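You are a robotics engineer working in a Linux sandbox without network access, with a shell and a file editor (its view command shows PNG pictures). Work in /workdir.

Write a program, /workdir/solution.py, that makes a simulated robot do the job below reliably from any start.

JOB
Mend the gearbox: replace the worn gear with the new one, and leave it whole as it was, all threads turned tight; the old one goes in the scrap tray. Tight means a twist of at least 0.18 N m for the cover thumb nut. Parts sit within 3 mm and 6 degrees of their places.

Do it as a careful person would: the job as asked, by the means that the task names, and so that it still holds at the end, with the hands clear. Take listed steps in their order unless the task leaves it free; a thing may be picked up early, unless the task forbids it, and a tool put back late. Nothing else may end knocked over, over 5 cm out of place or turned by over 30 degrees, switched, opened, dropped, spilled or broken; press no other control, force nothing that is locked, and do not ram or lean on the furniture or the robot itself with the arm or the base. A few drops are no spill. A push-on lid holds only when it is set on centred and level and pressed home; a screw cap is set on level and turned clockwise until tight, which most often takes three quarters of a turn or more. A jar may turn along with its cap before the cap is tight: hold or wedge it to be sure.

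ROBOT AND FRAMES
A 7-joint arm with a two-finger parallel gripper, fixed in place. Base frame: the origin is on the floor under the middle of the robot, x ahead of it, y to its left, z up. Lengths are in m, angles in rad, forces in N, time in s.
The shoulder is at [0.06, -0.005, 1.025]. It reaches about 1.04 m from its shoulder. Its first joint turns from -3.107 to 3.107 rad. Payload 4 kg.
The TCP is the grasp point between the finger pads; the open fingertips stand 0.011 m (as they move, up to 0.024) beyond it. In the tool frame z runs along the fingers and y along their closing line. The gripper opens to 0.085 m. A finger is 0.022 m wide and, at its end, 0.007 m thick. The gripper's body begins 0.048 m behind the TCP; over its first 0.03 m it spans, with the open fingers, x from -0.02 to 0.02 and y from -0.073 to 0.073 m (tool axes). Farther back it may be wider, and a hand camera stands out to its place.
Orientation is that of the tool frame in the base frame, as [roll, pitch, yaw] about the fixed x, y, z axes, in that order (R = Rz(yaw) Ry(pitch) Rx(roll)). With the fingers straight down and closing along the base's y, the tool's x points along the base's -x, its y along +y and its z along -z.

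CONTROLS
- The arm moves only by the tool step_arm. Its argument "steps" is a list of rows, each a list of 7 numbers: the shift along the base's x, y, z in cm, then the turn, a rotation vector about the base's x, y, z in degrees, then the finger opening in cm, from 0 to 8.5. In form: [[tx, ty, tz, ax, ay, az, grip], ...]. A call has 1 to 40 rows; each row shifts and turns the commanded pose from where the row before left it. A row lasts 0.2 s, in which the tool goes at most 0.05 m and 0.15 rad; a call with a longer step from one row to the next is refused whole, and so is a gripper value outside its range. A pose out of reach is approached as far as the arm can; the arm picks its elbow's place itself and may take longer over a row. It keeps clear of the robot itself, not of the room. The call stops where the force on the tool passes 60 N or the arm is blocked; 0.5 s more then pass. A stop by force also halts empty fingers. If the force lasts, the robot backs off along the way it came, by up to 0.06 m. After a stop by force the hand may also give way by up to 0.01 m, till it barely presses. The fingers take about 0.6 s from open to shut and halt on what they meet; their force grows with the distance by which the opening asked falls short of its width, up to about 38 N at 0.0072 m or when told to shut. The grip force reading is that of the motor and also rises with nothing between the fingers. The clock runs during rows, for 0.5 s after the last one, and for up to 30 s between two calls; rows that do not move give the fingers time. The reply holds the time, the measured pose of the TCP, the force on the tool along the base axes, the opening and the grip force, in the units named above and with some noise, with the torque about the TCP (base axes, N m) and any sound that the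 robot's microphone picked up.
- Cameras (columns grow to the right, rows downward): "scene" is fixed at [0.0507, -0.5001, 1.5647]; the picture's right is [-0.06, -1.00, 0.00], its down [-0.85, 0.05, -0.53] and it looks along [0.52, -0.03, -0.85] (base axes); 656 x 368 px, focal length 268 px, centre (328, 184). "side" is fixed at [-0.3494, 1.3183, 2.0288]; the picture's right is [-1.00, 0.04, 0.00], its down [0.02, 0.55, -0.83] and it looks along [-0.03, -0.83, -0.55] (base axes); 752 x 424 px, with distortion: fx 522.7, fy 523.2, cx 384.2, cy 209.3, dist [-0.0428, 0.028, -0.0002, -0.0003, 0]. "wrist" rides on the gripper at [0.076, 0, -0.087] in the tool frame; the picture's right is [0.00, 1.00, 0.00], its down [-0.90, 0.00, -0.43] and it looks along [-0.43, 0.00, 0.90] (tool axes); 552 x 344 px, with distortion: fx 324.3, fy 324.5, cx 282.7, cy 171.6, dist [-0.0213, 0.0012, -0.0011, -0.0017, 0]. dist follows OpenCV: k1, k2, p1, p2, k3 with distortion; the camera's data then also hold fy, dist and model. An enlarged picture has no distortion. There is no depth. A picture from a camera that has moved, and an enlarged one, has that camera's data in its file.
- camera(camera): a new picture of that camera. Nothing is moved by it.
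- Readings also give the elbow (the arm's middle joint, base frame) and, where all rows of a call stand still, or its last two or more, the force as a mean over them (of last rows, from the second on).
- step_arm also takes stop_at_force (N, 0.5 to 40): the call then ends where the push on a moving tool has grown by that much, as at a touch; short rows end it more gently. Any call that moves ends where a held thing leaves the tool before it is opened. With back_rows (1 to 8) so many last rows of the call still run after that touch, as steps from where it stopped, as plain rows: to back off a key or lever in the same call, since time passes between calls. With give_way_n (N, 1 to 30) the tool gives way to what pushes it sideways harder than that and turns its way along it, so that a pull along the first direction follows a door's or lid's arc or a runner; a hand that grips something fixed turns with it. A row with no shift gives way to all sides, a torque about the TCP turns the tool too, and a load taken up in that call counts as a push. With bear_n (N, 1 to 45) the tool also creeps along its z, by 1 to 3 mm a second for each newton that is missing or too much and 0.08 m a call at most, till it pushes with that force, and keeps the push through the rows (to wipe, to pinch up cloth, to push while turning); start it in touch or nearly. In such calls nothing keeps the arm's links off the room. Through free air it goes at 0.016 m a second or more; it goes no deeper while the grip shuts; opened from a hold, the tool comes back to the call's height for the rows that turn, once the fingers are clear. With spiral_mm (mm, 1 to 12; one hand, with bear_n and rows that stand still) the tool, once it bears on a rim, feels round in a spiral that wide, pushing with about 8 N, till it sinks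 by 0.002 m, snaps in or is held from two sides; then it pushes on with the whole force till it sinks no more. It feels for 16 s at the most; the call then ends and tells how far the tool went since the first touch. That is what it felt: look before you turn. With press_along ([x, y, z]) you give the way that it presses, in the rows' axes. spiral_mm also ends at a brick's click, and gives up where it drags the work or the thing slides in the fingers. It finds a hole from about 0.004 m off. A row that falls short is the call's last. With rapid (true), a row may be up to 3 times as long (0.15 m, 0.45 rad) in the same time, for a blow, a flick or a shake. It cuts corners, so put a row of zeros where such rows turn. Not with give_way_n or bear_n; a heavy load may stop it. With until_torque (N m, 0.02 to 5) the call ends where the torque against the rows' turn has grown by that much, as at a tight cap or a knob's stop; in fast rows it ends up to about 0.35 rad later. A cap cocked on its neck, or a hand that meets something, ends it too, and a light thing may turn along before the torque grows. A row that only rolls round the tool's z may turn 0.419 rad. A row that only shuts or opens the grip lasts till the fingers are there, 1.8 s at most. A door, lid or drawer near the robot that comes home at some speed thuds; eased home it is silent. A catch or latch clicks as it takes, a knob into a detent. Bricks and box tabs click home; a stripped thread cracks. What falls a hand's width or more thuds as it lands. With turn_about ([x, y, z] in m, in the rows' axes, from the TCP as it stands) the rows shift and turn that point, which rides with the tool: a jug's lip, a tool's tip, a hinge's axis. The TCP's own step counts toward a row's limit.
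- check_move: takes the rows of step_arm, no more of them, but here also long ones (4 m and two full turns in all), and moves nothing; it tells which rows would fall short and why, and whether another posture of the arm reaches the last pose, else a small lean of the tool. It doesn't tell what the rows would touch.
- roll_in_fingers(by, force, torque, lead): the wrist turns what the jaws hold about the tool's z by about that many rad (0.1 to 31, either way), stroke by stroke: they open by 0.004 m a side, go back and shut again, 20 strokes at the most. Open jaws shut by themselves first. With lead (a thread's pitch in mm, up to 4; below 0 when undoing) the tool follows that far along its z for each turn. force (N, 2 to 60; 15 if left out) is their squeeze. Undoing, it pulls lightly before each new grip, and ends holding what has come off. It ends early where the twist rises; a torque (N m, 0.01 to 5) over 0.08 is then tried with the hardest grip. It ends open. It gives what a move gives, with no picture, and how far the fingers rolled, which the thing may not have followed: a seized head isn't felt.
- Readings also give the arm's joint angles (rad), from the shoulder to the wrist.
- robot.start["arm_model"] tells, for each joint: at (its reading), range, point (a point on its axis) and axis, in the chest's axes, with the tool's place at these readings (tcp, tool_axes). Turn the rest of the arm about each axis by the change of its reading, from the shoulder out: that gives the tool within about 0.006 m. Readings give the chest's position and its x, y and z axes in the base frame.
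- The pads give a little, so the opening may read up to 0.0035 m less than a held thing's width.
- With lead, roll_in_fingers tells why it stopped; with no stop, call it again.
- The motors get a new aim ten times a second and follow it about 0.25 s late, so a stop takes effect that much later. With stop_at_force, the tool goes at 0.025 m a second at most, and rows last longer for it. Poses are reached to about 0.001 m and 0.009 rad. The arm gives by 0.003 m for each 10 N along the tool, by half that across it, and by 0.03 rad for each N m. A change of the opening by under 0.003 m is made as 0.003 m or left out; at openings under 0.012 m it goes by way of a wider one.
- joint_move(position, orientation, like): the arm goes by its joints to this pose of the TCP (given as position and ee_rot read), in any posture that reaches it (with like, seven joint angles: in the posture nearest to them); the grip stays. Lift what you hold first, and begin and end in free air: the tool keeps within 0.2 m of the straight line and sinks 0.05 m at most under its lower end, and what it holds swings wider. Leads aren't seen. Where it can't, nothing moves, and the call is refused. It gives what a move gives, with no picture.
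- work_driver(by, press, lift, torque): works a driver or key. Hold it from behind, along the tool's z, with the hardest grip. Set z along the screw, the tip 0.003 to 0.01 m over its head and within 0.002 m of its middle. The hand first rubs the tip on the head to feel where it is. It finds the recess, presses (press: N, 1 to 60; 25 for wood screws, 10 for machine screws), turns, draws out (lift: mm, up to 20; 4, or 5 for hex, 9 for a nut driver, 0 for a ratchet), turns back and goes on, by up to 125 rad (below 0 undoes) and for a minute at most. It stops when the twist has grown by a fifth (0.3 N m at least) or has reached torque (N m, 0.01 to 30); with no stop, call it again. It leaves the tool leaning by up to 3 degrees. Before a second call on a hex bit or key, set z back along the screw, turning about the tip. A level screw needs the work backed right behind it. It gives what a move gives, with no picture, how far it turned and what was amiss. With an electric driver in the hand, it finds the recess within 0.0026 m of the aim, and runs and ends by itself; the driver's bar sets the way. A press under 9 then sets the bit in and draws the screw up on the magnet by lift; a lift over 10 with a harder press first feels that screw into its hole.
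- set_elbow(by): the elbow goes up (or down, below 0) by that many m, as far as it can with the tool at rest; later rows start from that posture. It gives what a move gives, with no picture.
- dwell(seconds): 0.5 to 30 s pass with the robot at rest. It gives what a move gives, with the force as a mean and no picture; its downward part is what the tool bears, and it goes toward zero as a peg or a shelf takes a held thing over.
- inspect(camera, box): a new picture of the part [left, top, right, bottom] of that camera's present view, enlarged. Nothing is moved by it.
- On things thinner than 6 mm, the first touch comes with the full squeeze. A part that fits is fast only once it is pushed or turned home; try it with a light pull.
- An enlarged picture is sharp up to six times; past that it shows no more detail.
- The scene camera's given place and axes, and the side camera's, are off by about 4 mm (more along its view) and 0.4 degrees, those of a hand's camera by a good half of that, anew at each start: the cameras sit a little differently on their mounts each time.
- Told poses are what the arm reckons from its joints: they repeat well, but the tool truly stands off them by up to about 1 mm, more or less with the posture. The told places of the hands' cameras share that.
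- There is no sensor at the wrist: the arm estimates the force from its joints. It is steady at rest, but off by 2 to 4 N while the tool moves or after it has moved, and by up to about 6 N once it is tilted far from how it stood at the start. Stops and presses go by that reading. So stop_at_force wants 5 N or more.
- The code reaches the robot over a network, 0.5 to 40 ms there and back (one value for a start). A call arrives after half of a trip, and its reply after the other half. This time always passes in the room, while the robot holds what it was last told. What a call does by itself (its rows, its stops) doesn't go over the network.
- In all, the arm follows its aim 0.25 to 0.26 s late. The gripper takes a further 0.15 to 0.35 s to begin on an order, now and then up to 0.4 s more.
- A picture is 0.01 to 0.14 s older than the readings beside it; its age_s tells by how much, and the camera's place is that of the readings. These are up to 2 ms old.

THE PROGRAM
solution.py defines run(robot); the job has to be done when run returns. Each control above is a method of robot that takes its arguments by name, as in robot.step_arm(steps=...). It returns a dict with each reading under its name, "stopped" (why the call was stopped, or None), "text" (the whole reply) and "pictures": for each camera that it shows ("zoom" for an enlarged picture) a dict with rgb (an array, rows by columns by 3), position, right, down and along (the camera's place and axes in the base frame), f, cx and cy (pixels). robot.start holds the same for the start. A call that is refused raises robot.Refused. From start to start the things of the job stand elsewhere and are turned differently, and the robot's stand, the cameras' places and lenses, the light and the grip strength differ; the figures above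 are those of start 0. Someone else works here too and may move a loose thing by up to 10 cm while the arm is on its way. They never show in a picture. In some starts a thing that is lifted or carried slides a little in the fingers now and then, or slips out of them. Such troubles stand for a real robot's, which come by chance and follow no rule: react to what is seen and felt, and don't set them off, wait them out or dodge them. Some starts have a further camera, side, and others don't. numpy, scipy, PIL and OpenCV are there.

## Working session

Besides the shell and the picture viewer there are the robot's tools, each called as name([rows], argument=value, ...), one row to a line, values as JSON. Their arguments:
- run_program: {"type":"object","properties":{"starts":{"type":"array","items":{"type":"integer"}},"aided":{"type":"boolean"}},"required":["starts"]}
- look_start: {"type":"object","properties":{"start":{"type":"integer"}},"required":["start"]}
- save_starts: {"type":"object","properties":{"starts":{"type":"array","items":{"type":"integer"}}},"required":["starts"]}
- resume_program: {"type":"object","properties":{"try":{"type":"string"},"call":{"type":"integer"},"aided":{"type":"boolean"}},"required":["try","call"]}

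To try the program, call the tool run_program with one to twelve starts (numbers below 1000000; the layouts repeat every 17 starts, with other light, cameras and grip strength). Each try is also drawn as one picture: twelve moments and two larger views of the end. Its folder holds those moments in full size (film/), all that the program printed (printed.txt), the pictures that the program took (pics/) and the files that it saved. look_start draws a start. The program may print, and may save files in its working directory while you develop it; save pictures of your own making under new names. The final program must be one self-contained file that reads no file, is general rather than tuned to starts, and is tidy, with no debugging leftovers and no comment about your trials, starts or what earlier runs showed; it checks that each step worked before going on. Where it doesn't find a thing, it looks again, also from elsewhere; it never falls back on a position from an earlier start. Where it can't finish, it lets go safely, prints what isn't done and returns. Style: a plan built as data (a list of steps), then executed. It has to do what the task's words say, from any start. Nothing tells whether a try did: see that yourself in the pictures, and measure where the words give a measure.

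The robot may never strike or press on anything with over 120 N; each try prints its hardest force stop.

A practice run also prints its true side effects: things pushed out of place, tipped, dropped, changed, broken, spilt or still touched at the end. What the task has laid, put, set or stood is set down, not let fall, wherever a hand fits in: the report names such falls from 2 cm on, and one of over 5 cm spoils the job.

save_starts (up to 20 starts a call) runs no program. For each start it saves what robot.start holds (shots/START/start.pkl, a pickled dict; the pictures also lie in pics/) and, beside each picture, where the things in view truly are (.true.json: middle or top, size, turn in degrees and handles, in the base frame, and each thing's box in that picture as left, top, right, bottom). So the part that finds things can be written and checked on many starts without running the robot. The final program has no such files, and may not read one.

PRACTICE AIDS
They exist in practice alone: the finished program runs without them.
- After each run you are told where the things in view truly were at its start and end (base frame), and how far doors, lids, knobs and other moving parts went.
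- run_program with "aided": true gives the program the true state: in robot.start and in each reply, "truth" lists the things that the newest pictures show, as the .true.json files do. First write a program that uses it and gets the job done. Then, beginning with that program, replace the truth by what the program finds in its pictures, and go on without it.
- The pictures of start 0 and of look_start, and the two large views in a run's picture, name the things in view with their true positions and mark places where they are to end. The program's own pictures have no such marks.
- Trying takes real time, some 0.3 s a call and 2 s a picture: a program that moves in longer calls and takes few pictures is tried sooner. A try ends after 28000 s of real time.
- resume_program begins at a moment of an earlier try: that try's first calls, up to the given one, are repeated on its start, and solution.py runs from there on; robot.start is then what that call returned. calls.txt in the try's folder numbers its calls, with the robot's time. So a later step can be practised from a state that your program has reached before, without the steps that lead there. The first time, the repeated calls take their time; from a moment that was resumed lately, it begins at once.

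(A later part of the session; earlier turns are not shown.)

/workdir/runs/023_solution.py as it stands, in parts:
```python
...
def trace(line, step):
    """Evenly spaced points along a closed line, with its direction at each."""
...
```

```bash
cd /workdir; f() { awk '/bring cap seat/{f=1} f' runs/023_start$1/trace.txt | sed 's/, .press_along.: \[0, 0, -1\]//; s/: the force on the tool changed by.*pos//; s/; the commanded.*//' | cut -c1-190; }; f 110 | awk '$1>=336' | head -60; echo; f 111 | awk '$1>=320' | head -75
```

```text
 336  793.3    step 8 {'bear_n': 45} [ 30.2  36.5 199.2] err [ 0.9 -1.1 -0.3] F [-4.2, 10.1, 44.5] T -0.06 o 20.8 q7 26 
 337  795.1    step 6  [ 30.2  36.1 199.3] err [ -0.3   0.3 -26.6] F [0.6, -0.3, 9.1] T -0.01 o 20.8 q7 25 
 338  796.0    step 2  [ 29.8  35.2 199.5] err [-0.3  0.9 -5.3] F [1.5, -1.7, 1.8] T -0.06 o 20.8 q7 25 
 338  796.0 press_cap TROUBLE it does not snap on
 338  796.0 back_off cap
 338  796.0 lift 32
 339  798.1    step 7 {'stop_at_force': 12} [ 30.4  35.  230.9] err [-0.6 -0.3 -0.6] F [0.0, -0.4, -1.4] T -0.12 o 20.8 q7 24 
 339  798.1   place_for table table [-169.7  -63.7   -0. ] yaw 15.0 tilt 0.0 (0.2s)
 340  802.9    step 20  [-169.3  -64.2   49.2] err [-0.8  0.3 -0.3] F [0.7, 0.0, -0.4] T 0.0 o 20.8 q7 21 
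 341  802.9   see_held True [0.66] cap in hand [-0.6 -0.1 21.7] lean [ 0.9 -0.   0. ] | est-true [-0.1  0.5  0.6] dyaw 0.2 true tilt 2 (0.1s)
 342  804.5    step 5 {'stop_at_force': 10} [-169.1  -63.9   26.4] err [-0.7 -0.1 -0.2] F [-0.1, 0.3, -1.4] T -0.04 o 20.8 q7 22 
 343  806.1    step 6 {'stop_at_force': 5} [-169.9  -63.1   23.8] err [ 0.4 -0.1  6.2] F [0.0, -0.3, -0.3] T 0.15 o 20.8 q7 21 stopped in row 5
 343  806.1   lower 5 height 2.2 (0.0s)
 343  806.1 release cap
 344  807.8    step 4  [-170.4  -63.3   69. ] err [0.2 0.5 0.2] F [-0.8, -0.1, -1.8] T 0.05 o 28.7 q7 20 
 345  807.8   see cap True [0.83] [-169.9  -63.9    0.1] yaw 15.0 tilt 0.1 | est-true [-0.7 -0.2  1.2] dyaw -0.0 true tilt 0 (0.1s)
 345  807.8 grasp cap seat
 345  807.8   grip_for seat [ 0.   0.  26.9] lean [ 0. -0.  0.] width 21 cost 0.0  (0.4s)
 346  812.3    step 17  [-169.4  -64.2   71.6] err [-0.5 -0.1 -0.3] F [-0.6, -0.3, -0.4] T 0.12 o 34.7 q7 19 
 347  812.3   see cap True [0.83] [-169.4  -64.     0.2] yaw 15.0 tilt 0.1 | est-true [-0.3 -0.2  1.3] dyaw -0.0 true tilt 0 (0.1s)
 348  815.0    step 10 {'stop_at_force': 8} [-169.   -64.3   26.6] err [-0.6  0.  -0.5] F [1.2, -1.0, -1.6] T 0.03 o 34.7 q7 21 
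 349  816.1    step 1  [-168.9  -64.4   26.6] err [-0.7  0.  -0.5] F [1.3, -1.0, -1.4] T 0.03 o 20.8 q7 21 
 349  816.1 lift 10
 350  817.0    step 2 {'stop_at_force': 12} [-169.4  -64.    37.6] err [-0.1  0.1  0.5] F [1.3, 0.0, -3.2] T -0.21 o 20.8 q7 20 
 350  817.0   place_for seat seat [ 30.3  34.9 176.5] yaw 0.0 tilt 0.0 (0.0s)
 351  820.4    step 14  [ 30.5  34.5 242.8] err [ 0.  -0.2  0.3] F [-1.6, 0.2, -1.2] T 0.07 o 20.8 q7 23 
 352  820.4   fit_churn True [0.84] [ 353.1 -440.9  748.8] yaw -135.07 | est-true [ 0.5 -0.7  0.9] dyaw -0.1 true tilt 0 (0.2s)
 353  820.4   see_held True [0.85] cap in hand [ 0.6 -0.  27.1] lean [ 0.2  0.  -0. ] | est-true [ 0.4 -0.2  0.7] dyaw -0.3 true tilt 0 (0.1s)
 353  820.4 insert cap
 354  821.8    step 2 {'stop_at_force': 10} [ 30.   34.3 237. ] err [ 0.3  0.2 -0.4] F [0.6, -1.1, -0.6] T 0.03 o 20.8 q7 24 
 355  823.3    step 5 {'stop_at_force': 10} [ 29.7  34.2 213.4] err [ 0.4  0.4 -0.1] F [1.0, -0.3, -0.5] T 0.0 o 20.8 q7 24 
 356  825.3    step 8 {'stop_at_force': 5} [ 30.4  34.4 204.6] err [ 0.1 -0.2  5.1] F [1.2, 0.7, -1.3] T 0.04 o 20.8 q7 24 stopped in row 7
 356  825.3   lower 10 height 1.1 (0.0s)
 356  825.3 press_cap
 357  827.4    step 8 {'bear_n': 26} [ 30.4  36.  199.7] err [ 1.1 -1.2 -4.9] F [0.9, 3.6, 23.6] T -0.07 o 20.8 q7 25 
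 358  828.6    step 3  [ 30.5  35.3 199.7] err [ -0.6   0.5 -14.2] F [1.1, 0.4, 4.2] T -0.18 o 20.8 q7 24 
 359  829.3    step 1  [ 30.3  34.2 200. ] err [-0.6  0.9 -2.2] F [2.6, 0.2, 0.5] T -0.14 o 20.8 q7 24 
 360  831.5    step 8 {'bear_n': 34} [ 30.5  36.4 199.5] err [ 1.4 -1.7 -0.5] F [-1.0, 7.5, 34.7] T -0.04 o 20.8 q7 25 
 361  833.0    step 5  [ 30.5  35.1 199.8] err [ -0.9   0.9 -20.5] F [2.7, 0.0, 5.5] T 0.04 o 20.8 q7 25 
 362  833.7    step 1  [ 30.5  34.1 199.9] err [-0.7  0.7 -3.2] F [2.9, 0.2, 0.6] T 0.01 o 20.8 q7 25 
 363  835.9    step 8 {'bear_n': 45} [ 30.6  35.9 199.2] err [ 1.2 -1.3 -0.7] F [-2.0, 6.9, 44.8] T 0.01 o 20.8 q7 25  snap
 364  837.6    step 6  [ 31.   35.3 200. ] err [ -0.7   0.1 -26.1] F [2.4, 0.5, 5.3] T -0.05 o 20.8 q7 24  pop
 365  838.4    step 1  [ 30.7  34.4 200. ] err [-0.4  0.9 -3.2] F [3.0, 0.6, 2.5] T 0.03 o 20.8 q7 24 
 365  838.4 release cap
 366  839.9    step 4  [ 30.4  34.  243.4] err [-0.1  0.5 -1.6] F [0.6, 0.2, -0.9] T -0.09 o 28.7 q7 23 
 367  839.9   fit_churn True [0.82] [ 353.5 -440.7  748.8] yaw -135.03 | est-true [ 0.1 -0.6  0.9] dyaw -0.0 true tilt 0 (0.2s)
 368  839.9   see cap True [0.85] [ 27.9  35.4 176.6] yaw 0.1 tilt 0.5 | est-true [-0.3 -0.5 -0.3] dyaw 0.1 true tilt 2 (0.1s)
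 368  839.9 true_up
 369  839.9   see crank True [0.82, 0.84] [ 28.5  35.  165.7] yaw -1.7 tilt 6.4 | est-true [-1.8 -0.4 -0.7] dyaw 0.2 true tilt 6 (0.3s)
 369  839.9 check
 370  843.2    step 5  [  0.2  -0.6 258.8] err [-0.6  0.3 -1.2] F [-0.3, -0.4, -2.5] T 0.04 o 85.1 q7 11 
 371  843.2   fit_churn True [0.81] [ 353.6 -440.9  748.7] yaw -135.01 | est-true [ 0.3 -0.3  0.8] dyaw -0.0 true tilt 0 (0.2s)
 372  843.2   see cover True [0.8] [ -0.   -0.1 148.2] yaw 0.1 tilt 0.1 | est-true [-0.5  0.5  1.5] dyaw 0.1 true tilt 0 (0.2s)
 373  843.2   see left thumb nut True [0.83] [-62.4 -11.8 153. ] yaw 74.9 tilt 0.0 | est-true [-0.6 -0.1  0.7] dyaw -0.1 true tilt 0 (0.1s)
 374  843.2   see front thumb nut True [0.83] [ 33.5 -54.2 153. ] yaw 102.3 tilt 0.0 | est-true [-0.9 -0.1  0.7] dyaw 0.3 true tilt 0 (0.1s)
 375  843.2   see crank True [0.9, 0.9] [ 28.7  34.9 166. ] yaw -2.2 tilt 5.3 | est-true [-1.1  0.   0.3] dyaw -0.2 true tilt 6 (0.3s)
 376  843.2   see cap True [0.8] [ 27.8  35.2 176.7] yaw 0.1 tilt 0.4 | est-true [-0.3 -0.5 -0.3] dyaw 0.1 true tilt 2 (0.1s)
 377  845.9    step 5  [  0.4  -0.9 328.8] err [-0.8  0.1 -1.2] F [0.1, -1.5, -2.8] T -0.01 o 85.1 q7 9 

 320  766.0    step 7 {'stop_at_force': 12} [ 29.7  35.5 216.5] err [  0.1   0.2 -15.3] F [-0.3, 1.1, -2.8] T -0.04 o 20.6 q7 15 stopped in row 6
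 320  766.0 lift TROUBLE it does not come free
 321  768.2    step 6  [ 30.9  35.2 261.7] err [-1.1 -0.6  0.2] F [0.4, -0.6, 0.1] T 0.03 o 28.7 q7 11 
 321  768.2 grasp cap seat
 321  768.2 find cap
 322  769.7    step 4  [ 30.4  35.  300.7] err [-1.  -0.1  0.7] F [0.2, -1.6, 0.3] T 0.07 o 28.7 q7 25 
 323  769.7   fit_churn True [0.81] [ 530.2 -405.9  748. ] yaw -134.95 | est-true [0.5 0.8 0.1] dyaw 0.1 true tilt 0 (0.2s)
 324  769.7   identify cap 0.6 True [0.34, 0.76, 0.7, 0.88, 0.86, 0.51, 0.65, 0.84] like [0.11, 0.88, 0.11, 0.88] [ 27.7  35.3 176.5] yaw 0.0 tilt 0.0 | est-true [ 0.6  0.  -0.1] dyaw 0.1 tr
 324  769.7   search cap 0.6 True [] (2.2s)
 324  769.7   grip_for seat [ 0.   0.  26.9] lean [ 0. -0.  0.] width 21 cost 0.0  (0.3s)
 325  774.6    step 6  [ 28.3  35.1 248.6] err [-0.5 -0.3  0.2] F [0.7, 0.1, 1.4] T 0.1 o 34.7 q7 12 
 326  774.6   fit_churn True [0.74] [ 530.3 -405.7  748. ] yaw -134.81 | est-true [0.2 0.7 0.1] dyaw 0.2 true tilt 0 (0.2s)
 327  774.6   see cap True [0.82] [ 27.7  35.3 176.5] yaw 0.0 tilt 0.6 | est-true [ 0.2  0.1 -0.1] dyaw 0.2 true tilt 2 (0.1s)
 328  777.3    step 9 {'stop_at_force': 8} [ 27.7  34.8 203.2] err [-0.6  0.4 -0.2] F [0.4, -0.5, 2.1] T 0.14 o 34.7 q7 14 
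 329  778.4    step 1  [ 27.7  34.9 203.7] err [-0.6  0.3  0.3] F [0.4, -0.5, 2.2] T 0.14 o 21.3 q7 14 
 329  778.4 lift 28 40
 330  780.1    step 6 {'stop_at_force': 40} [ 29.   35.  220.2] err [ -1.4  -0.7 -11.2] F [-0.6, -0.3, -15.9] T 0.05 o 20.6 q7 13 
 330  780.1   place_for seat seat [ 30.   34.6 176.5] yaw -0.0 tilt 0.0 (0.0s)
 331  781.4    step 4  [ 30.8  34.1 220.7] err [ -0.5  -0.7 -22.3] F [2.3, -2.2, -14.0] T 0.06 o 20.6 q7 12 
 332  782.8    step 2  [ 31.2  33.5 220.4] err [ -1.2  -0.5 -22.6] F [0.7, -1.8, -5.1] T 0.12 o 20.6 q7 13 stopped in row 2: the arm was blocked
 332  782.8 back_off cap
 332  782.8 lift 32
 333  785.2    step 7 {'stop_at_force': 12} [ 32.2  32.6 220.5] err [ -1.3  -0.1 -31.9] F [1.3, -2.5, -7.2] T 0.06 o 20.6 q7 10 stopped in row 7: the arm was blocked
 333  785.2 lift TROUBLE it does not come free
 334  788.0    step 6  [ 31.4  30.6 267.4] err [-0.3  1.4  1.9] F [-0.1, -0.5, 0.3] T 0.07 o 28.7 q7 9 
 334  788.0 grasp cap seat
 334  788.0 find cap
 335  789.4    step 4  [ 31.7  30.4 301.9] err [-0.7  1.7  1.9] F [-0.1, 0.6, -0.6] T 0.08 o 28.7 q7 24 
 336  790.1    step 1  [ 32.2  32.4 299.5] err [ 0.4 -0.1 -0.5] F [-0.4, 0.9, 0.2] T 0.16 o 28.7 q7 24 
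 337  790.1   fit_churn True [0.67] [ 527.1 -406.6  748. ] yaw -135.33 | est-true [ 0.4 -0.9  0.1] dyaw 0.7 true tilt 0 (0.3s)
 338  790.1   identify cap 0.6 True [0.54, 0.75, 0.72, 0.86, 0.85, 0.52, 0.63, 0.85] like [0.11, 0.9, 0.11, 0.9] [ 27.9  35.  176.5] yaw 135.3 tilt 0.0 | est-true [ 0.1 -0.1 -0.2] dyaw -0.0 
 338  790.1   search cap 0.6 True [] (2.0s)
 338  790.1   grip_for seat [ 0.   0.  26.9] lean [ 0. -0.  0.] width 21 cost 0.0  (0.3s)
 339  794.9    step 7  [ 28.2  35.7 247.7] err [ 0.2 -0.7 -0.7] F [-0.2, 0.9, 1.4] T 0.16 o 34.7 q7 26 
 340  794.9   fit_churn True [0.71] [ 527.8 -406.6  748. ] yaw -136.35 | est-true [-0.1 -0.4  0.1] dyaw -0.3 true tilt 0 (0.3s)
 341  794.9   see cap True [0.83] [ 28.3  35.1 176.5] yaw 135.3 tilt 0.6 | est-true [ 0.6  0.2 -0.1] dyaw -0.0 true tilt 2 (0.1s)
 342  797.8    step 10 {'stop_at_force': 8} [ 27.3  35.4 202.7] err [ 0.6  0.4 -0.7] F [0.9, 0.4, 3.2] T 0.12 o 34.7 q7 28 
 343  798.9    step 1  [ 28.1  35.6 203.8] err [ 0.2 -0.3  0.4] F [0.8, 0.5, 2.3] T 0.13 o 20.3 q7 28 
 343  798.9 lift 28 40
 344  800.6    step 6 {'stop_at_force': 40} [ 28.4  35.2 221.1] err [ -0.3  -0.2 -10.3] F [-1.2, -1.0, -15.1] T 0.0 o 20.3 q7 26 
 344  800.6   place_for seat seat [ 30.   34.6 176.5] yaw 0.0 tilt 0.0 (0.0s)
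 345  805.4    step 21  [ 30.7  34.5 221.2] err [ -0.3  -0.4 -22. ] F [0.0, -0.8, -14.1] T 0.16 o 20.6 q7 -106 
 346  806.8    step 2  [ 30.5  34.5 221.2] err [ -0.1  -0.3 -22. ] F [-0.5, -1.7, -5.4] T 0.2 o 20.6 q7 -107 stopped in row 2: the arm was blocked
 346  806.8 back_off cap
 346  806.8 lift 32
 347  809.2    step 7 {'stop_at_force': 12} [ 31.2  34.4 221.4] err [ -0.6  -0.4 -31.8] F [-0.6, -1.1, -5.4] T 0.08 o 20.6 q7 -110 stopped in row 7: the arm was blocked
 347  809.2 lift TROUBLE it does not come free
 348  812.0    step 6  [ 30.6  32.9 267.7] err [0.  0.9 1.3] F [-0.1, 0.1, 0.3] T 0.0 o 28.3 q7 -111 
 348  812.0 grasp cap seat
 348  812.0 find cap
 349  816.1    step 18  [ 30.7  32.1 301. ] err [-0.3  1.4  1. ] F [0.2, 0.8, -0.8] T 0.04 o 28.3 q7 19 
 350  816.1   fit_churn True [0.76] [ 525.8 -407.3  748.1] yaw -137.13 | est-true [0.3 0.  0.2] dyaw -0.1 true tilt 0 (0.3s)
 351  816.1   identify cap 0.6 True [0.29, 0.7, 0.66, 0.87, 0.86, 0.49, 0.6, 0.83] like [0.1, 0.91, 0.1, 0.91] [ 29.7  36.7 176.5] yaw 0.0 tilt 0.0 | est-true [-0.4 -0.5 -0.1] dyaw -0.1 true
 351  816.1   search cap 0.6 True [] (2.1s)
 351  816.1   grip_for seat [ 0.   0.  26.9] lean [ 0. -0.  0.] width 21 cost 0.0  (0.3s)
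 352  820.7    step 6  [ 29.7  36.  249.1] err [-0.5  0.6  0.8] F [-0.5, -0.3, 0.9] T 0.14 o 35.7 q7 8 
 353  820.7   fit_churn True [0.72] [ 526.2 -407.2  748.1] yaw -137.43 | est-true [-0.   0.3  0.2] dyaw -0.4 true tilt 0 (0.2s)
 354  820.7   see cap True [0.82] [ 30.3  36.8 176.5] yaw 0.0 tilt 0.9 | est-true [ 0.  -0.1 -0.1] dyaw -0.4 true tilt 2 (0.1s)
 355  823.6    step 10 {'stop_at_force': 8} [ 30.3  36.3 203.6] err [-0.6  0.7  0.3] F [-0.4, 0.0, 2.4] T 0.22 o 35.7 q7 9 
 356  824.7    step 1  [ 30.3  36.3 203.8] err [-0.6  0.7  0.5] F [-0.3, 0.0, 2.9] T 0.22 o 20.6 q7 9 
 356  824.7 lift 28 40
 357  826.4    step 6 {'stop_at_force': 40} [ 29.7  35.3 220.8] err [ -0.9   1.9 -10.5] F [-1.5, 2.2, -16.0] T -0.04 o 20.6 q7 8 
 357  826.4   place_for seat seat [ 30.   34.6 176.5] yaw -0.0 tilt 0.0 (0.0s)
 358  827.7    step 4  [ 31.2  32.7 221.7] err [ -1.6  -0.1 -21.5] F [0.0, -1.9, -15.4] T 0.06 o 20.6 q7 9 
 359  829.1    step 2  [ 30.2  33.9 220.6] err [  0.   -0.3 -22.6] F [-0.4, -2.2, -7.4] T 0.06 o 20.6 q7 9 stopped in row 2: the arm was blocked
 359  829.1 back_off cap
 359  829.1 lift 32
 360  831.5    step 7 {'stop_at_force': 12} [ 30.9  33.5 220.7] err [ -0.8  -0.2 -31.9] F [0.0, -2.2, -7.6] T 0.05 o 20.6 q7 6 stopped in row 7: the arm was blocked
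 360  831.5 lift TROUBLE it does not come free
 361  834.3    step 6  [ 30.6  30.8 268. ] err [-1.2  1.7  2.3] F [0.7, -0.2, 0.2] T 0.0 o 28.7 q7 5 
 361  834.3 grasp cap seat
 361  834.3 find cap
 362  835.9    step 4  [ 30.8  31.1 302.5] err [-1.1  1.9  2.5] F [0.4, -1.2, 0.0] T 0.13 o 28.7 q7 21 
 363  836.6    step 1  [ 31.1  33.8 299.7] err [ 0.5 -0.4 -0.3] F [0.1, -0.2, 0.1] T -0.01 o 28.7 q7 20 
 364  836.6   fit_churn True [0.75] [ 524.5 -408.9  748.1] yaw -138.29 | est-true [1.  0.4 0.2] dyaw 0.7 true tilt 0 (0.3s)
```

```bash
cd /workdir; cat > dev/tr.sh <<'E'
#!/bin/bash
# tr.sh RUN FROM TO
sed 's/, .press_along.: \[0, 0, -1\]//; s/: the force on the tool changed by.*pos//; s/; the commanded.*//; s/{.stop_at_force.: \([0-9]*\)}/S\1/' /workdir/runs/$1/trace.txt | awk -v a=$2 -v b=$3 '$1>=a && $1<=b' | tr -s ' ' | cut -c1-${W:-190}
E
chmod +x dev/tr.sh; grep -n "left the tool\|TROUBLE" runs/023_start{100,101,105,106,108,110}/trace.txt | grep -v "press_cap\|find TROUBLE\|grasp TROUBLE the crank" | sed 's/runs.023_//; s/trace.txt//' | tr -s ' ' | cut -c1-150; dev/tr.sh 023_start105 280 298
```

```text
start100/:324: 216 523.6 screw_on TROUBLE it has slipped out of the fingers
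start101/:97: 72 203.1 step 2 {'stop_at_force': 12} [ 34. -53.9 198.2] err [ 0.4 -0.2 0.8] F [-1.1, 0.7, 0.7] T -0.08 o 0.0 q7 0 stopped in row 2: the
start101/:98: 72 203.1 lift TROUBLE stopped in row 2: the held thing left the tool; the commanded pose is now the measured one
start105/:424: 293 720.8 step 13 [ 138.2 -135.3 195.1] err [-196.4 44.5 -27.5] F [0.7, -0.3, -2.1] T -0.09 o 0.0 q7 -39 stopped in row 5: the held thi
start105/:1065: 855 2043.5 bring TROUBLE the crank did not get there in 12 tries
start106/:313: 209 478.7 step 11 [-177.9 -12.7 208. ] err [ 82.2 82.1 -19.1] F [1.6, -0.6, 0.1] T -0.03 o 0.0 q7 53 stopped in row 5: the held thing l
start106/:364: 242 622.8 step 15 [-173.2 53.8 152.8] err [125.3 31.1 -75. ] F [0.6, 2.1, -2.4] T 0.06 o 0.0 q7 28 stopped in row 4: the held thing lef
start108/:200: 139 368.0 step 6 {'stop_at_force': 12} [ -0.6 -0.5 177.1] err [-0. 0.3 -0.7] F [-0.1, 1.0, -1.9] T -0.25 o 0.0 q7 -124 stopped in row 6
start108/:201: 139 368.0 lift TROUBLE stopped in row 6: the held thing left the tool; the commanded pose is now the measured one
start108/:378: 255 609.3 insert TROUBLE it does not go down on its pin
start108/:382: 256 610.5 lift TROUBLE it does not come free
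start108/:416: 282 661.7 lift TROUBLE it does not come free
start108/:530: 360 828.2 lift TROUBLE it does not come free
start110/:286: 191 463.0 grasp TROUBLE the fingers missed it
 280 701.3 see_held True [0.8] collar in hand [ 0.1 -0. 24.7] lean [-0. 0. 0.] | est-true [ 0.2 0.3 -0.3] dyaw -0.4 true tilt 0 (0.1s)
 280 701.3 insert collar
 281 702.6 step 2 S10 [ 29.8 34.7 216.5] err [-0.4 0.1 -0.4] F [-0.6, -0.9, 0.3] T -0.02 o 29.1 q7 -17 
 282 704.1 step 5 S10 [ 29.6 35.1 192.6] err [ 0. -0.1 -0.6] F [-0.7, -0.1, 0.2] T 0.12 o 28.8 q7 -16 
 283 707.1 step 11 S5 [ 29.4 35.2 178.1] err [0.3 0. 4.4] F [-2.3, 0.2, 0.8] T 0.09 o 28.8 q7 -15 stopped in row 11: the force on the tool changed by as much as was asked
 283 707.1 lower 15.5 height 0.4 (0.0s)
 283 707.1 release collar
 284 708.9 step 4 [ 29.9 34.7 222.6] err [-0.7 0. -0.5] F [-1.1, 0.9, -2.1] T -0.02 o 36.7 q7 -20 
 285 708.9 fit_churn True [0.8] [ 423.9 -511.5 747.7] yaw -135.22 | est-true [-0.3 -0.4 -0.2] dyaw -0.2 true tilt 0 (0.2s)
 286 708.9 see collar True [0.88] [ 29.2 35.2 153. ] yaw -0.0 tilt 0.0 | est-true [ 0.1 0.1 -0.2] dyaw -0.3 true tilt 0 (0.1s)
 287 708.9 see_pinion [0.71] [ 29.8 34.8 114. ] yaw -0.9 tilt 0.2 | est-true [ 0.6 -0.5 -0.8] dyaw -0.1 true tilt 0 (0.2s)
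 287 708.9 bring crank seat
 287 708.9 grasp crank seat
 287 708.9 grip_for seat [ 0. 0. 25.3] lean [ 0. -0. 0.] width 22 cost 0.0 (0.2s)
 288 714.5 step 21 [ 139.3 -134.5 69.9] err [-0.7 -0.1 -0.6] F [0.1, -1.3, 1.3] T -0.01 o 36.7 q7 -34 
 289 714.5 see crank True [0.84] [ 138.9 -134.5 0.1] yaw -14.3 tilt 0.3 | est-true [ 0.6 -0.4 0.3] dyaw 0.5 true tilt 1 (0.2s)
 290 717.4 step 11 S8 [ 139. -134.7 24.6] err [-0.3 0.1 -0.8] F [-1.2, -0.4, 0.2] T 0.11 o 36.7 q7 -32 
 291 718.5 step 1 [ 139.2 -135. 25.6] err [-0.7 0.1 0.2] F [-1.0, -0.3, -0.3] T 0.02 o 22.1 q7 -32 
 291 718.5 lift 10
 292 719.4 step 2 S12 [ 139.2 -135.3 35.3] err [-0.9 0.4 -0.1] F [-2.0, -0.2, -3.0] T -0.11 o 22.1 q7 -32 
 292 719.4 place_for seat seat [ 29.7 34.6 165.6] yaw -0.9 tilt 0.0 (0.0s)
 293 720.8 step 13 [ 138.2 -135.3 195.1] err [-196.4 44.5 -27.5] F [0.7, -0.3, -2.1] T -0.09 o 0.0 q7 -39 stopped in row 5: the held thing left the tool
 293 720.8 back_off crank
 294 722.9 step 6 [ 138.7 -135.1 240.7] err [-0.2 -0.5 0.6] F [-1.4, -0.8, -3.1] T -0.14 o 8.1 q7 -42 thud, thud
 294 722.9 grasp crank seat
 294 722.9 find crank
 295 726.2 step 14 [ 105.3 -126.5 300.2] err [ 0.6 -0.2 0.2] F [-2.8, -1.1, -1.4] T 0.05 o 8.1 q7 34 
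 297 726.2 identify crank 0.6 False [0.42, 0.41, 0.53, 0.53, 0.42, 0.29, 0.37, 0.4] like [0.11, 0.0, 0.11, 0.0] [263.2 3.2 12.1] yaw 163.9 tilt 90.1 | est-true [-323.3 75.7 739. ] dyaw 87.7 
 298 726.2 identify crank 0.6 False [0.44, 0.29, 0.44, 0.33] like [0.09, 0.0, 0.45, 0.0] [200.3 -63.3 12.1] yaw -108.4 tilt 90.1 | est-true [-380.9 63.9 738.7] dyaw 175.4 true tilt 1 (0.7s)
```

View /workdir/runs/023_start105/film.png

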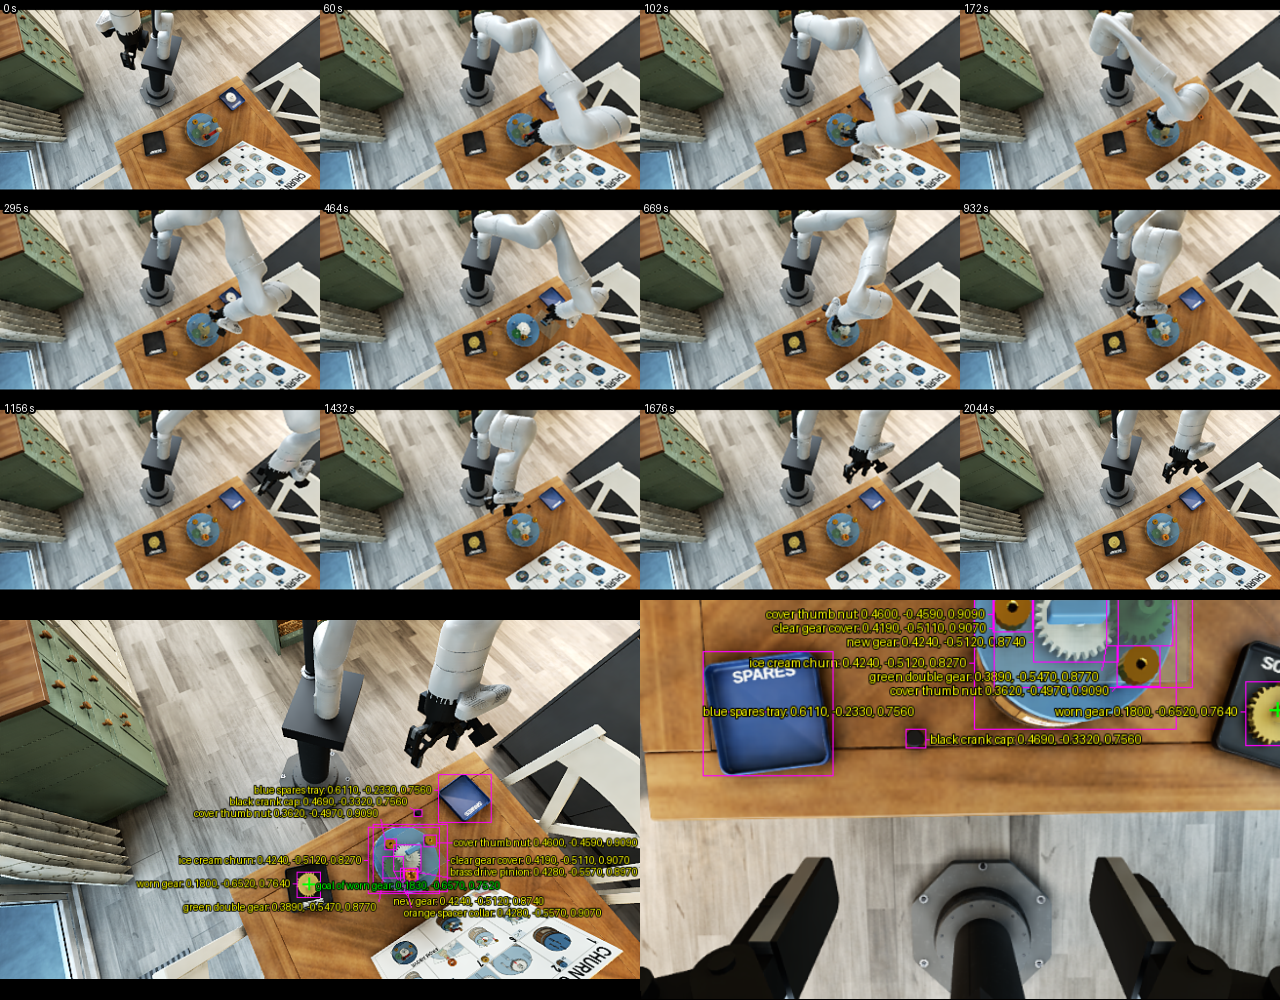

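```bash
cd /workdir; dev/tr.sh 023_start108 246 284; echo; dev/tr.sh 023_start110 184 196
```

```text
 246 595.4 see front thumb nut True [0.75] [-159.2 -96.1 0.1] yaw 165.4 tilt 0.0 | est-true [0.3 0.1 0.7] dyaw 0.2 true tilt 0 (0.1s)
 247 598.0 step 10 S8 [-159. -95.6 29.9] err [ 0.2 -0.5 -0.4] F [0.5, 1.1, -0.2] T 0.07 o 40.0 q7 33 
 248 599.1 step 1 [-159. -95.6 30. ] err [ 0.2 -0.5 -0.3] F [0.6, -0.4, -0.1] T 0.04 o 25.2 q7 33 
 248 599.1 lift 10
 249 600.0 step 2 S12 [-159.2 -94.9 40.5] err [ 0.8 -0.8 0.2] F [-0.3, 0.9, -1.9] T -0.04 o 25.2 q7 32 
 249 600.0 place_for seat seat [ 34. -54. 153.] yaw -90.0 tilt 0.0 (0.0s)
 250 604.8 step 21 [ 33.8 -53.3 226.9] err [ 0.6 -0.8 0. ] F [-0.4, 0.9, -1.4] T 0.2 o 25.2 q7 138 
 251 604.8 fit_churn True [0.65] [ 424.6 -441.4 748.6] yaw -135.38 | est-true [-0.1 0.7 0.7] dyaw -0.4 true tilt 0 (0.2s)
 252 604.8 see_held True [0.84] front thumb nut in hand [-0.5 -0. 29.8] lean [-0.1 -0.1 0. ] | est-true [ 0. -0.1 0.6] dyaw -0.4 true tilt 1 (0.1s)
 252 604.8 insert front thumb nut
 253 606.0 step 2 S10 [ 34.1 -53.1 221.6] err [ 0.4 -1.1 -0.2] F [0.3, 0.5, -0.8] T 0.17 o 25.2 q7 138 
 254 607.9 step 7 S10 [ 34.4 -54.1 190.8] err [-0.5 -0.6 0. ] F [-1.4, 1.8, -1.0] T 0.18 o 24.8 q7 139 
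 255 609.3 step 8 S5 [ 34.4 -54.1 190.8] err [-0.5 -0.6 12. ] F [-0.7, 0.3, -1.5] T 0.18 o 24.8 q7 139 stopped in row 4
 255 609.3 lower 8 height 8.0 (0.0s)
 255 609.3 insert TROUBLE it does not go down on its pin
 255 609.3 back_off front thumb nut
 255 609.3 lift 13
 256 610.5 step 3 S12 [ 34. -54.4 190.4] err [ 0.1 0.4 -13.4] F [-0.2, -0.6, -3.3] T 0.09 o 24.8 q7 139 stopped in row 3
 256 610.5 lift TROUBLE it does not come free
 257 612.6 step 6 [ 32.9 -54. 236.4] err [1. 0.5 1. ] F [-0.2, 0.3, -1.6] T -0.16 o 33.2 q7 138 
 257 612.6 grasp front thumb nut seat
 257 612.6 find front thumb nut
 258 617.1 step 20 [ 33.6 -53.4 300.7] err [ 1.1 -0.1 0.8] F [-1.6, 0.2, -0.4] T -0.02 o 33.2 q7 18 
 259 617.1 fit_churn True [0.76] [ 423.8 -441.5 748.6] yaw -135.44 | est-true [0.5 0.2 0.7] dyaw -0.4 true tilt 0 (0.2s)
 260 617.1 identify front thumb nut 0.6 False [0.37, 0.91, 0.85, 0.78, 0.79, 0.35, 0.52] like [0.6, 0.53, 0.6, 0.6] [ 33.7 -54.6 153. ] yaw -0.0 tilt 0.3 | est-true [-0.1 -0.9 -4.4] dyaw -0.
 261 617.1 identify front thumb nut 0.6 False [0.33, 0.0, 0.32, 0.0] like [0.86, 0.24, 0.86, 0.86] [-69.2 -13.8 166.6] yaw -111.9 tilt 90.0 | est-true [-4.7 6. 6.3] dyaw 0.4 true tilt 0 (0.5
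 261 617.1 search front thumb nut 0.6 False [] (1.7s)
 262 620.1 step 3 [ -4.5 -28.9 300.9] err [1.2 0.5 0.9] F [-1.4, 0.0, -1.9] T -0.04 o 33.2 q7 18 
 263 620.1 fit_churn True [0.79] [ 423.9 -441.4 748.6] yaw -135.57 | est-true [0.3 0.2 0.7] dyaw -0.6 true tilt 0 (0.2s)
 264 620.1 identify front thumb nut 0.6 False [0.4, 0.2, 0.24, 0.19, 0.27, 0.5, 0.34, 0.0] like [0.8, 0.27, 0.8, 0.8] [-66.2 -13.5 166.6] yaw 154.8 tilt 90.1 | est-true [ 3.2 -5.1 6.2] dyaw 
 264 620.1 search front thumb nut 0.6 False [] (1.1s)
 265 624.1 step 7 [-204.9 -41. 301.8] err [ 1.1 -0.9 1.8] F [-0.9, 0.6, -0.1] T -0.09 o 33.2 q7 16 
 266 625.6 step 1 [-205.5 -42.6 298.5] err [ 0.4 0.7 -1.5] F [-1.4, -1.2, -0.5] T 0.15 o 33.2 q7 17 
 268 625.6 identify front thumb nut 0.6 False [0.36, 0.41, 0.44, 0.31, 0.16, 0.15, 0.22, 0.11] like [0.29, 0.93, 0.29, 0.29] [-448.4 -101. 14.6] yaw 33.2 tilt 89.9 | est-true [-379.1 -84.8 -
 269 625.6 identify front thumb nut 0.6 False [0.22, 0.18, 0.33, 0.18] like [0.26, 0.96, 0.26, 0.26] [-411.1 -96.9 1. ] yaw 135.6 tilt 0.0 | est-true [-348.7 -84.8 -151.4] dyaw 0.0 true tilt
 270 625.6 identify front thumb nut 0.6 False [0.25, 0.24, 0.27, 0.19] like [0.25, 0.94, 0.25, 0.25] [-476.8 -100. 14.6] yaw 36.5 tilt 90.0 | est-true [-406.7 -85.7 -145.8] dyaw 0.1 true til
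 270 625.6 search front thumb nut 0.6 False [] (2.7s)
 271 632.0 step 11 [192.5 -77.3 299.3] err [ 0.2 1.5 -0.7] F [-1.1, -0.3, -0.4] T 0.0 o 33.2 q7 22 
 273 632.0 identify front thumb nut 0.6 True [0.78, 0.83, 0.73, 0.72, 0.49, 0.43, 0.72, 0.75] like [0.78, 0.3, 0.78, 0.78] [ 29.9 -54.2 153.2] yaw 135.6 tilt 0.0 | est-true [-4.2 -0.6 -4.2] 
 273 632.0 search front thumb nut 0.6 True [] (2.2s)
 273 632.0 grip_for seat [ 0. 0. 30.1] lean [ 0. -0. 0.] width 26 cost 0.0 (0.1s)
 274 637.5 step 8 [ 29.9 -55.2 227.2] err [-0.6 0.7 -1.2] F [-0.4, -0.8, -0.4] T 0.02 o 40.4 q7 16 
 275 637.5 fit_churn True [0.62] [ 424.5 -441.6 748.6] yaw -135.31 | est-true [0.1 0.8 0.7] dyaw -0.3 true tilt 0 (0.2s)
 276 637.5 see front thumb nut True [0.54, 0.8] [ 33.8 -54.3 157.2] yaw 135.6 tilt 0.0 | est-true [-0.3 0. -0.2] dyaw 0.3 true tilt 0 (0.2s)
 277 640.2 step 9 S8 [ 33.9 -55.3 186.2] err [-0.7 0.6 -1.1] F [-0.1, -0.7, 0.3] T 0.02 o 40.4 q7 17 
 278 641.4 step 1 [ 33.6 -55.3 186. ] err [-0.5 0.8 -1.3] F [1.0, -0.4, -0.1] T 0.03 o 24.8 q7 17 
 278 641.4 unscrew front thumb nut
 279 643.5 step 7 [ 34. -54.4 187.7] err [-0.1 0. -0. ] F [3.2, -1.8, -0.6] T -0.62 o 25.2 q7 105 
 280 653.8 step 30 [ 32.4 -55.6 188.4] err [ 0.2 1.9 -0. ] F [-0.5, 2.3, -0.2] T -0.28 o 25.2 q7 97 
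 281 660.6 step 20 [ 34.6 -54.4 187.5] err [-0.6 -0.4 -1.1] F [0.5, -3.3, -0.5] T -0.23 o 26.8 q7 -76 
 281 660.6 lift 9 12
 282 661.7 step 2 S12 [ 34.1 -55.4 187.5] err [ -0.9 0.7 -10.1] F [0.6, -1.1, 0.3] T 0.05 o 26.8 q7 -75 stopped in row 2
 282 661.7 lift TROUBLE it does not come free
 282 661.7 back_off front thumb nut
 282 661.7 lift 13
 283 662.9 step 3 S12 [ 34.3 -55.2 201.1] err [ 0. -0.3 0.6] F [0.5, 0.8, -1.0] T -0.01 o 26.8 q7 -76 
 283 662.9 place_for seat seat [ 34. -54. 153.] yaw 30.0 tilt 0.0 (0.0s)
 284 670.2 step 34 [ 33.5 -53.7 227.8] err [0.6 0.1 0.6] F [0.0, 1.2, -1.1] T -0.01 o 26.8 q7 125 

 184 451.9 step 17 S5 [ 30.5 34.8 172.7] err [-0.6 -0.3 4.3] F [0.4, 0.8, -1.0] T 0.0 o 15.5 q7 -50 stopped in row 17: the force on the tool changed by as much as was asked
 184 451.9 lower 28 height 0.3 (0.0s)
 184 451.9 turn_home pinion
 184 451.9 release pinion
 185 453.8 step 4 [ 30.4 34.7 218.1] err [0. 0.2 0.4] F [0.2, -1.4, -2.0] T -0.05 o 24.1 q7 -51 
 186 453.8 fit_churn True [0.85] [ 353.6 -440.8 748.7] yaw -135.43 | est-true [ 0.2 -0.4 0.8] dyaw -0.4 true tilt 0 (0.1s)
 187 453.8 see pinion True [0.86] [ 29.9 35. 114. ] yaw -0.8 tilt 0.0 | est-true [-0.1 -0.3 0.2] dyaw -0.3 true tilt 0 (0.1s)
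 187 453.8 bring cover seat
 187 453.8 grasp cover seat
 187 453.8 grip_for seat [ -5. -13.1 32.5] lean [ 0. -0. 0.] width 14 cost 0.0 (0.2s)
 188 458.7 step 19 [-222.6 76.6 76.8] err [ 0. 0.3 -0.6] F [1.3, -0.4, -1.3] T -0.06 o 28.1 q7 -100 
 189 458.7 see cover True [0.85] [-214.4 88. -0.3] yaw -14.7 tilt 0.3 | est-true [-0.4 -1. 0.9] dyaw -0.2 true tilt 0 (0.2s)
 190 461.7 step 11 S8 [-222.3 76.7 32.2] err [ 0. -0.1 -0.1] F [1.4, -0.9, -1.1] T -0.11 o 28.1 q7 -98 
 191 463.0 step 1 [-222.2 76.8 32.4] err [ 0. -0.2 0.1] F [1.5, -0.6, -1.6] T -0.14 o 0.0 q7 -98 
 191 463.0 grasp TROUBLE the fingers missed it
 191 463.0 back_off cover
 192 465.2 step 6 [-222.4 76.6 77.6] err [0. 0.1 0.3] F [1.9, -0.3, -2.8] T -0.13 o 7.9 q7 -100 
 192 465.2 grasp cover seat
 192 465.2 find cover
 193 470.1 step 22 [-212.8 83.1 300.5] err [0.1 0.3 0.5] F [0.6, -0.5, -1.0] T -0.07 o 7.9 q7 5 
 195 470.1 identify cover 0.6 True [0.33, 0.43, 0.88, 0.37, 0.4, 0.46, 0.89, 0.89] like [0.01, 0.89, 0.01, 0.89] [-302.8 91.2 0.1] yaw -15.7 tilt 0.0 | est-true [ 0.9 -0.8 1.4] dyaw -0.1 tru
 195 470.1 search cover 0.6 True [] (4.4s)
 195 470.1 grip_for seat [ -5. -13.1 32.5] lean [ 0. -0. 0.] width 14 cost 0.0 (0.2s)
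 196 480.2 step 22 [-311.7 79.9 76.9] err [ 0.3 0.4 -0.8] F [1.2, -0.2, -1.5] T -0.04 o 28.1 q7 53 
```

```bash
cd /workdir; dev/tr.sh 023_start100 205 228; cat dev/t_park.py
```

```text
 205 491.6 see left thumb nut True [0.8] [-201.7 -11.2 0.2] yaw 120.0 tilt 0.0 | est-true [0.1 0.1 1.1] dyaw -0.1 true tilt 0 (0.1s)
 206 494.1 step 9 S8 [-201.2 -11.1 29.4] err [-0.3 -0.4 -0.9] F [1.8, -0.5, 1.1] T 0.15 o 40.6 q7 18 
 207 495.2 step 1 [-201.1 -11.2 29.2] err [-0.4 -0.4 -1.1] F [1.6, -0.4, 1.1] T 0.14 o 25.0 q7 18 
 207 495.2 lift 10
 208 496.1 step 2 S12 [-201.5 -10.9 39.5] err [ 0.1 -0.3 -0.8] F [1.6, -0.9, -0.4] T -0.18 o 25.0 q7 18 
 208 496.1 place_for seat seat [-62.2 -11.9 153. ] yaw -150.0 tilt 0.0 (0.0s)
 209 500.5 step 19 [-61.5 -11.7 225.5] err [-0.2 -0.4 -0.4] F [1.9, 0.5, -1.3] T -0.12 o 25.0 q7 112 
 210 500.5 fit_churn True [0.72] [ 423.8 -442. 748.9] yaw -135.06 | est-true [0.9 0.6 1. ] dyaw -0.1 true tilt 0 (0.2s)
 211 500.5 see_held True [0.85] left thumb nut in hand [ 0.2 -0. 29.1] lean [-0. 0. 0.] | est-true [0.2 0.5 0.3] dyaw -0.1 true tilt 1 (0.1s)
 211 500.5 insert left thumb nut
 212 501.7 step 2 S10 [-61.2 -11.6 220.4] err [-0.5 -0.6 -0.5] F [1.7, 1.0, -0.6] T 0.04 o 25.0 q7 112 
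 213 503.8 step 7 S10 [-61.6 -11.3 189.1] err [-0. -0.6 -1. ] F [1.1, -0.4, 0.0] T 0.13 o 25.0 q7 111 
 214 505.3 step 7 S5 [-62.6 -12.4 188.3] err [-0.1 0.9 10.2] F [0.3, -0.7, 0.9] T 0.0 o 25.4 q7 112 stopped in row 5
 214 505.3 lower 8 height 6.2 (0.0s)
 214 505.3 screw_on left thumb nut
 215 512.7 step 34 [-60.9 -11.5 188. ] err [ 0. -0.9 0.4] F [1.1, -0.7, -0.7] T 0.03 o 25.4 q7 -114 
 216 523.6 step 30 [-61.6 -12.4 186.5] err [-0.8 -0.1 -0.2] F [1.3, -0.5, 0.3] T -0.13 o 0.0 q7 -103 thud
 216 523.6 screw_on TROUBLE it has slipped out of the fingers
 216 523.6 back_off left thumb nut
 217 525.7 step 6 [-61.2 -11.6 232.3] err [-0.5 -0.9 0.6] F [1.0, -0.4, 0.8] T -0.14 o 8.2 q7 -106 
 217 525.7 grasp left thumb nut seat
 217 525.7 find left thumb nut
 218 530.4 step 20 [-61.3 -12.7 299.1] err [-0.4 0. -0.9] F [0.5, -0.4, -0.9] T -0.12 o 8.2 q7 17 
 219 530.4 fit_churn True [0.76] [ 423.9 -441.6 748.9] yaw -134.94 | est-true [0.5 0.4 1. ] dyaw 0.1 true tilt 0 (0.2s)
 220 530.4 identify left thumb nut 0.6 False [0.38, 0.3, 0.28, 0.29, 0.15, 0.16, 0.24, 0.14] like [0.15, 0.91, 0.15, 0.15] [-208.9 -50.1 14.6] yaw 13.9 tilt 90.1 | est-true [-61.8 35.8 7.5] 
 221 530.4 identify left thumb nut 0.6 False [0.11, 0.09, 0.12, 0.08] like [0.22, 0.85, 0.22, 0.22] [-110. -28.3 14.6] yaw -93.4 tilt 90.0 | est-true [44.8 51.7 7.5] dyaw -0.1 true tilt 0 (0
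 222 530.4 identify left thumb nut 0.6 False [0.1, 0.11, 0.12, 0.12] like [0.21, 0.84, 0.21, 0.21] [-99.5 51.5 14.6] yaw -158.3 tilt 90.0 | est-true [ 47.6 137.3 7.5] dyaw -0.5 true tilt 0 (
 222 530.4 search left thumb nut 0.6 False [] (3.7s)
 223 535.4 step 3 [ -1.7 -30.1 300.6] err [-0.9 -0.4 0.6] F [1.6, -0.4, 0.4] T -0.15 o 8.2 q7 19 
 224 535.4 fit_churn True [0.76] [ 424. -441.1 748.9] yaw -135.17 | est-true [0.1 0. 1. ] dyaw -0.2 true tilt 0 (0.2s)
 225 535.4 identify left thumb nut 0.6 False [0.29, 0.24, 0.25, 0.33, 0.2, 0.2, 0.32, 0.21] like [0.21, 0.93, 0.21, 0.21] [-211.3 -101.8 14.6] yaw -123.4 tilt 90.0 | est-true [-55.4 -5.9 7.5
 226 535.4 identify left thumb nut 0.6 False [0.18, 0.22, 0.24, 0.21] like [0.2, 0.93, 0.2, 0.2] [-210.9 -90.2 1. ] yaw 135.2 tilt 0.0 | est-true [-57. -2. 1.9] dyaw -0.0 true tilt 0 (0.4s)
 227 535.4 identify left thumb nut 0.6 False [0.16, 0.15, 0.23, 0.16] like [0.21, 0.93, 0.21, 0.21] [-205.2 -92.7 16.9] yaw -44.8 tilt 180.0 | est-true [-51.2 -4.6 1.9] dyaw 0.0 true tilt 0 
 227 535.4 search left thumb nut 0.6 False [] (3.5s)
 228 541.8 step 7 [-202.9 -39.8 299.9] err [-0.3 -1.2 -0.1] F [0.4, 0.0, 0.4] T -0.15 o 8.2 q7 15 
"""plans all parking on the real maps, without moving"""
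import sys; sys.path.insert(0,'/workdir/dev')
from replay import *
SRC = sorted(f[:-3] for f in os.listdir('/workdir/src') if f.endswith('.py'))
N=load_src(*SRC); globals().update({k:v for k,v in N.items() if k not in('run','replay')})
def world(run):
    f=f'/workdir/runs/{run}/survey.pkl'
    if not os.path.exists(f):
        start,log=load_log(run); n=[i for i,l in enumerate(log) if l[1].get('stop_at_force')][0]
        G,m,rb=replay(run,n); w=m.world
        pickle.dump((rb.start,{k:t.pose for k,t in w.things.items()},w.map_middle,w.top,w.bare,w.blocked),open(f,'wb'))
    start,poses,*maps=pickle.load(open(f,'rb'))
    class Rb: pass
    rb=Rb(); rb.start=start; arm=Arm(rb); w=World(rb,arm); arm.twist=0
    for k,p in poses.items(): w.things[k].pose=p
    w.map_middle,w.top,w.bare,w.blocked=maps
    w.inland=CELL*cv2.distanceTransform(cv2.fillConvexPoly(np.zeros_like(w.bare), cv2.convexHull(cv2.findNonZero(w.bare)), 1)|w.blocked, cv2.DIST_L2, 5)
    for n in 'cover','pinion': Planner(w,w.things[n]).keep_room()
    return w,arm
def hop(w,arm,part,goal):
    grip=Planner(w,part).grip_for(goal); t0=part.pose@grip.tool
    arm.tool=t0; arm.twist=arm.posture(t0)[0]; arm.opening=grip.width; w.held,w.in_hand,w.grip=part,inv(grip.tool),grip
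    try: let,place,kind=Planner(w,part).place_for(goal)
    finally: w.held=None
    part.pose=place; t1=let@grip.tool; arm.twist=arm.posture(t1)[0]
    return kind, f'{norm(lean_of(t0)):.0f}/{norm(lean_of(t1)):.0f}'+(f'c{grip.cost:.0f}' if grip.cost else '')+'R'*grip.rough
if __name__=='__main__':
  ims=[]
  for run in sys.argv[1:]:
    w,arm=world(run); out=[]; t0=time.time()
    try:
      for _,fn,*a in PLAN:
        if not a: continue
        for _ in range(3):
            kind,l=hop(w,arm,w.things[a[0]],a[1])
            if kind!=a[1] or l!='0/0': out.append(f"{a[0]}{'' if kind==a[1] else '!!'+kind}:{l}")
            if kind==a[1]: break
        if a[0]=='worn gear':
            P=Planner(w,w.things['new gear']); size=P.bare.shape
            im=np.zeros(size+(3,),np.uint8); im[...,1]=80*cv2.resize(w.bare,size,interpolation=0); im[...,2]=(P.relief[2]>1)*200; im[...,0]=np.clip(P.relief[2]*4,0,255)
            ims.append(cv2.warpAffine(im,cv2.getRotationMatrix2D((280,280),45,1),size)[160:400])
    except Trouble as e: out.append(f'TROUBLE {a[0]} {e}')
    print(run,*out,f'{time.time()-t0:.0f}s',flush=True)
  while len(ims)%3: ims.append(ims[0]*0)
  cv2.imwrite(os.environ.get('OUT','/tmp/a.png'),np.vstack([np.hstack(ims[i:i+3]) for i in range(0,len(ims),3)]))
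```

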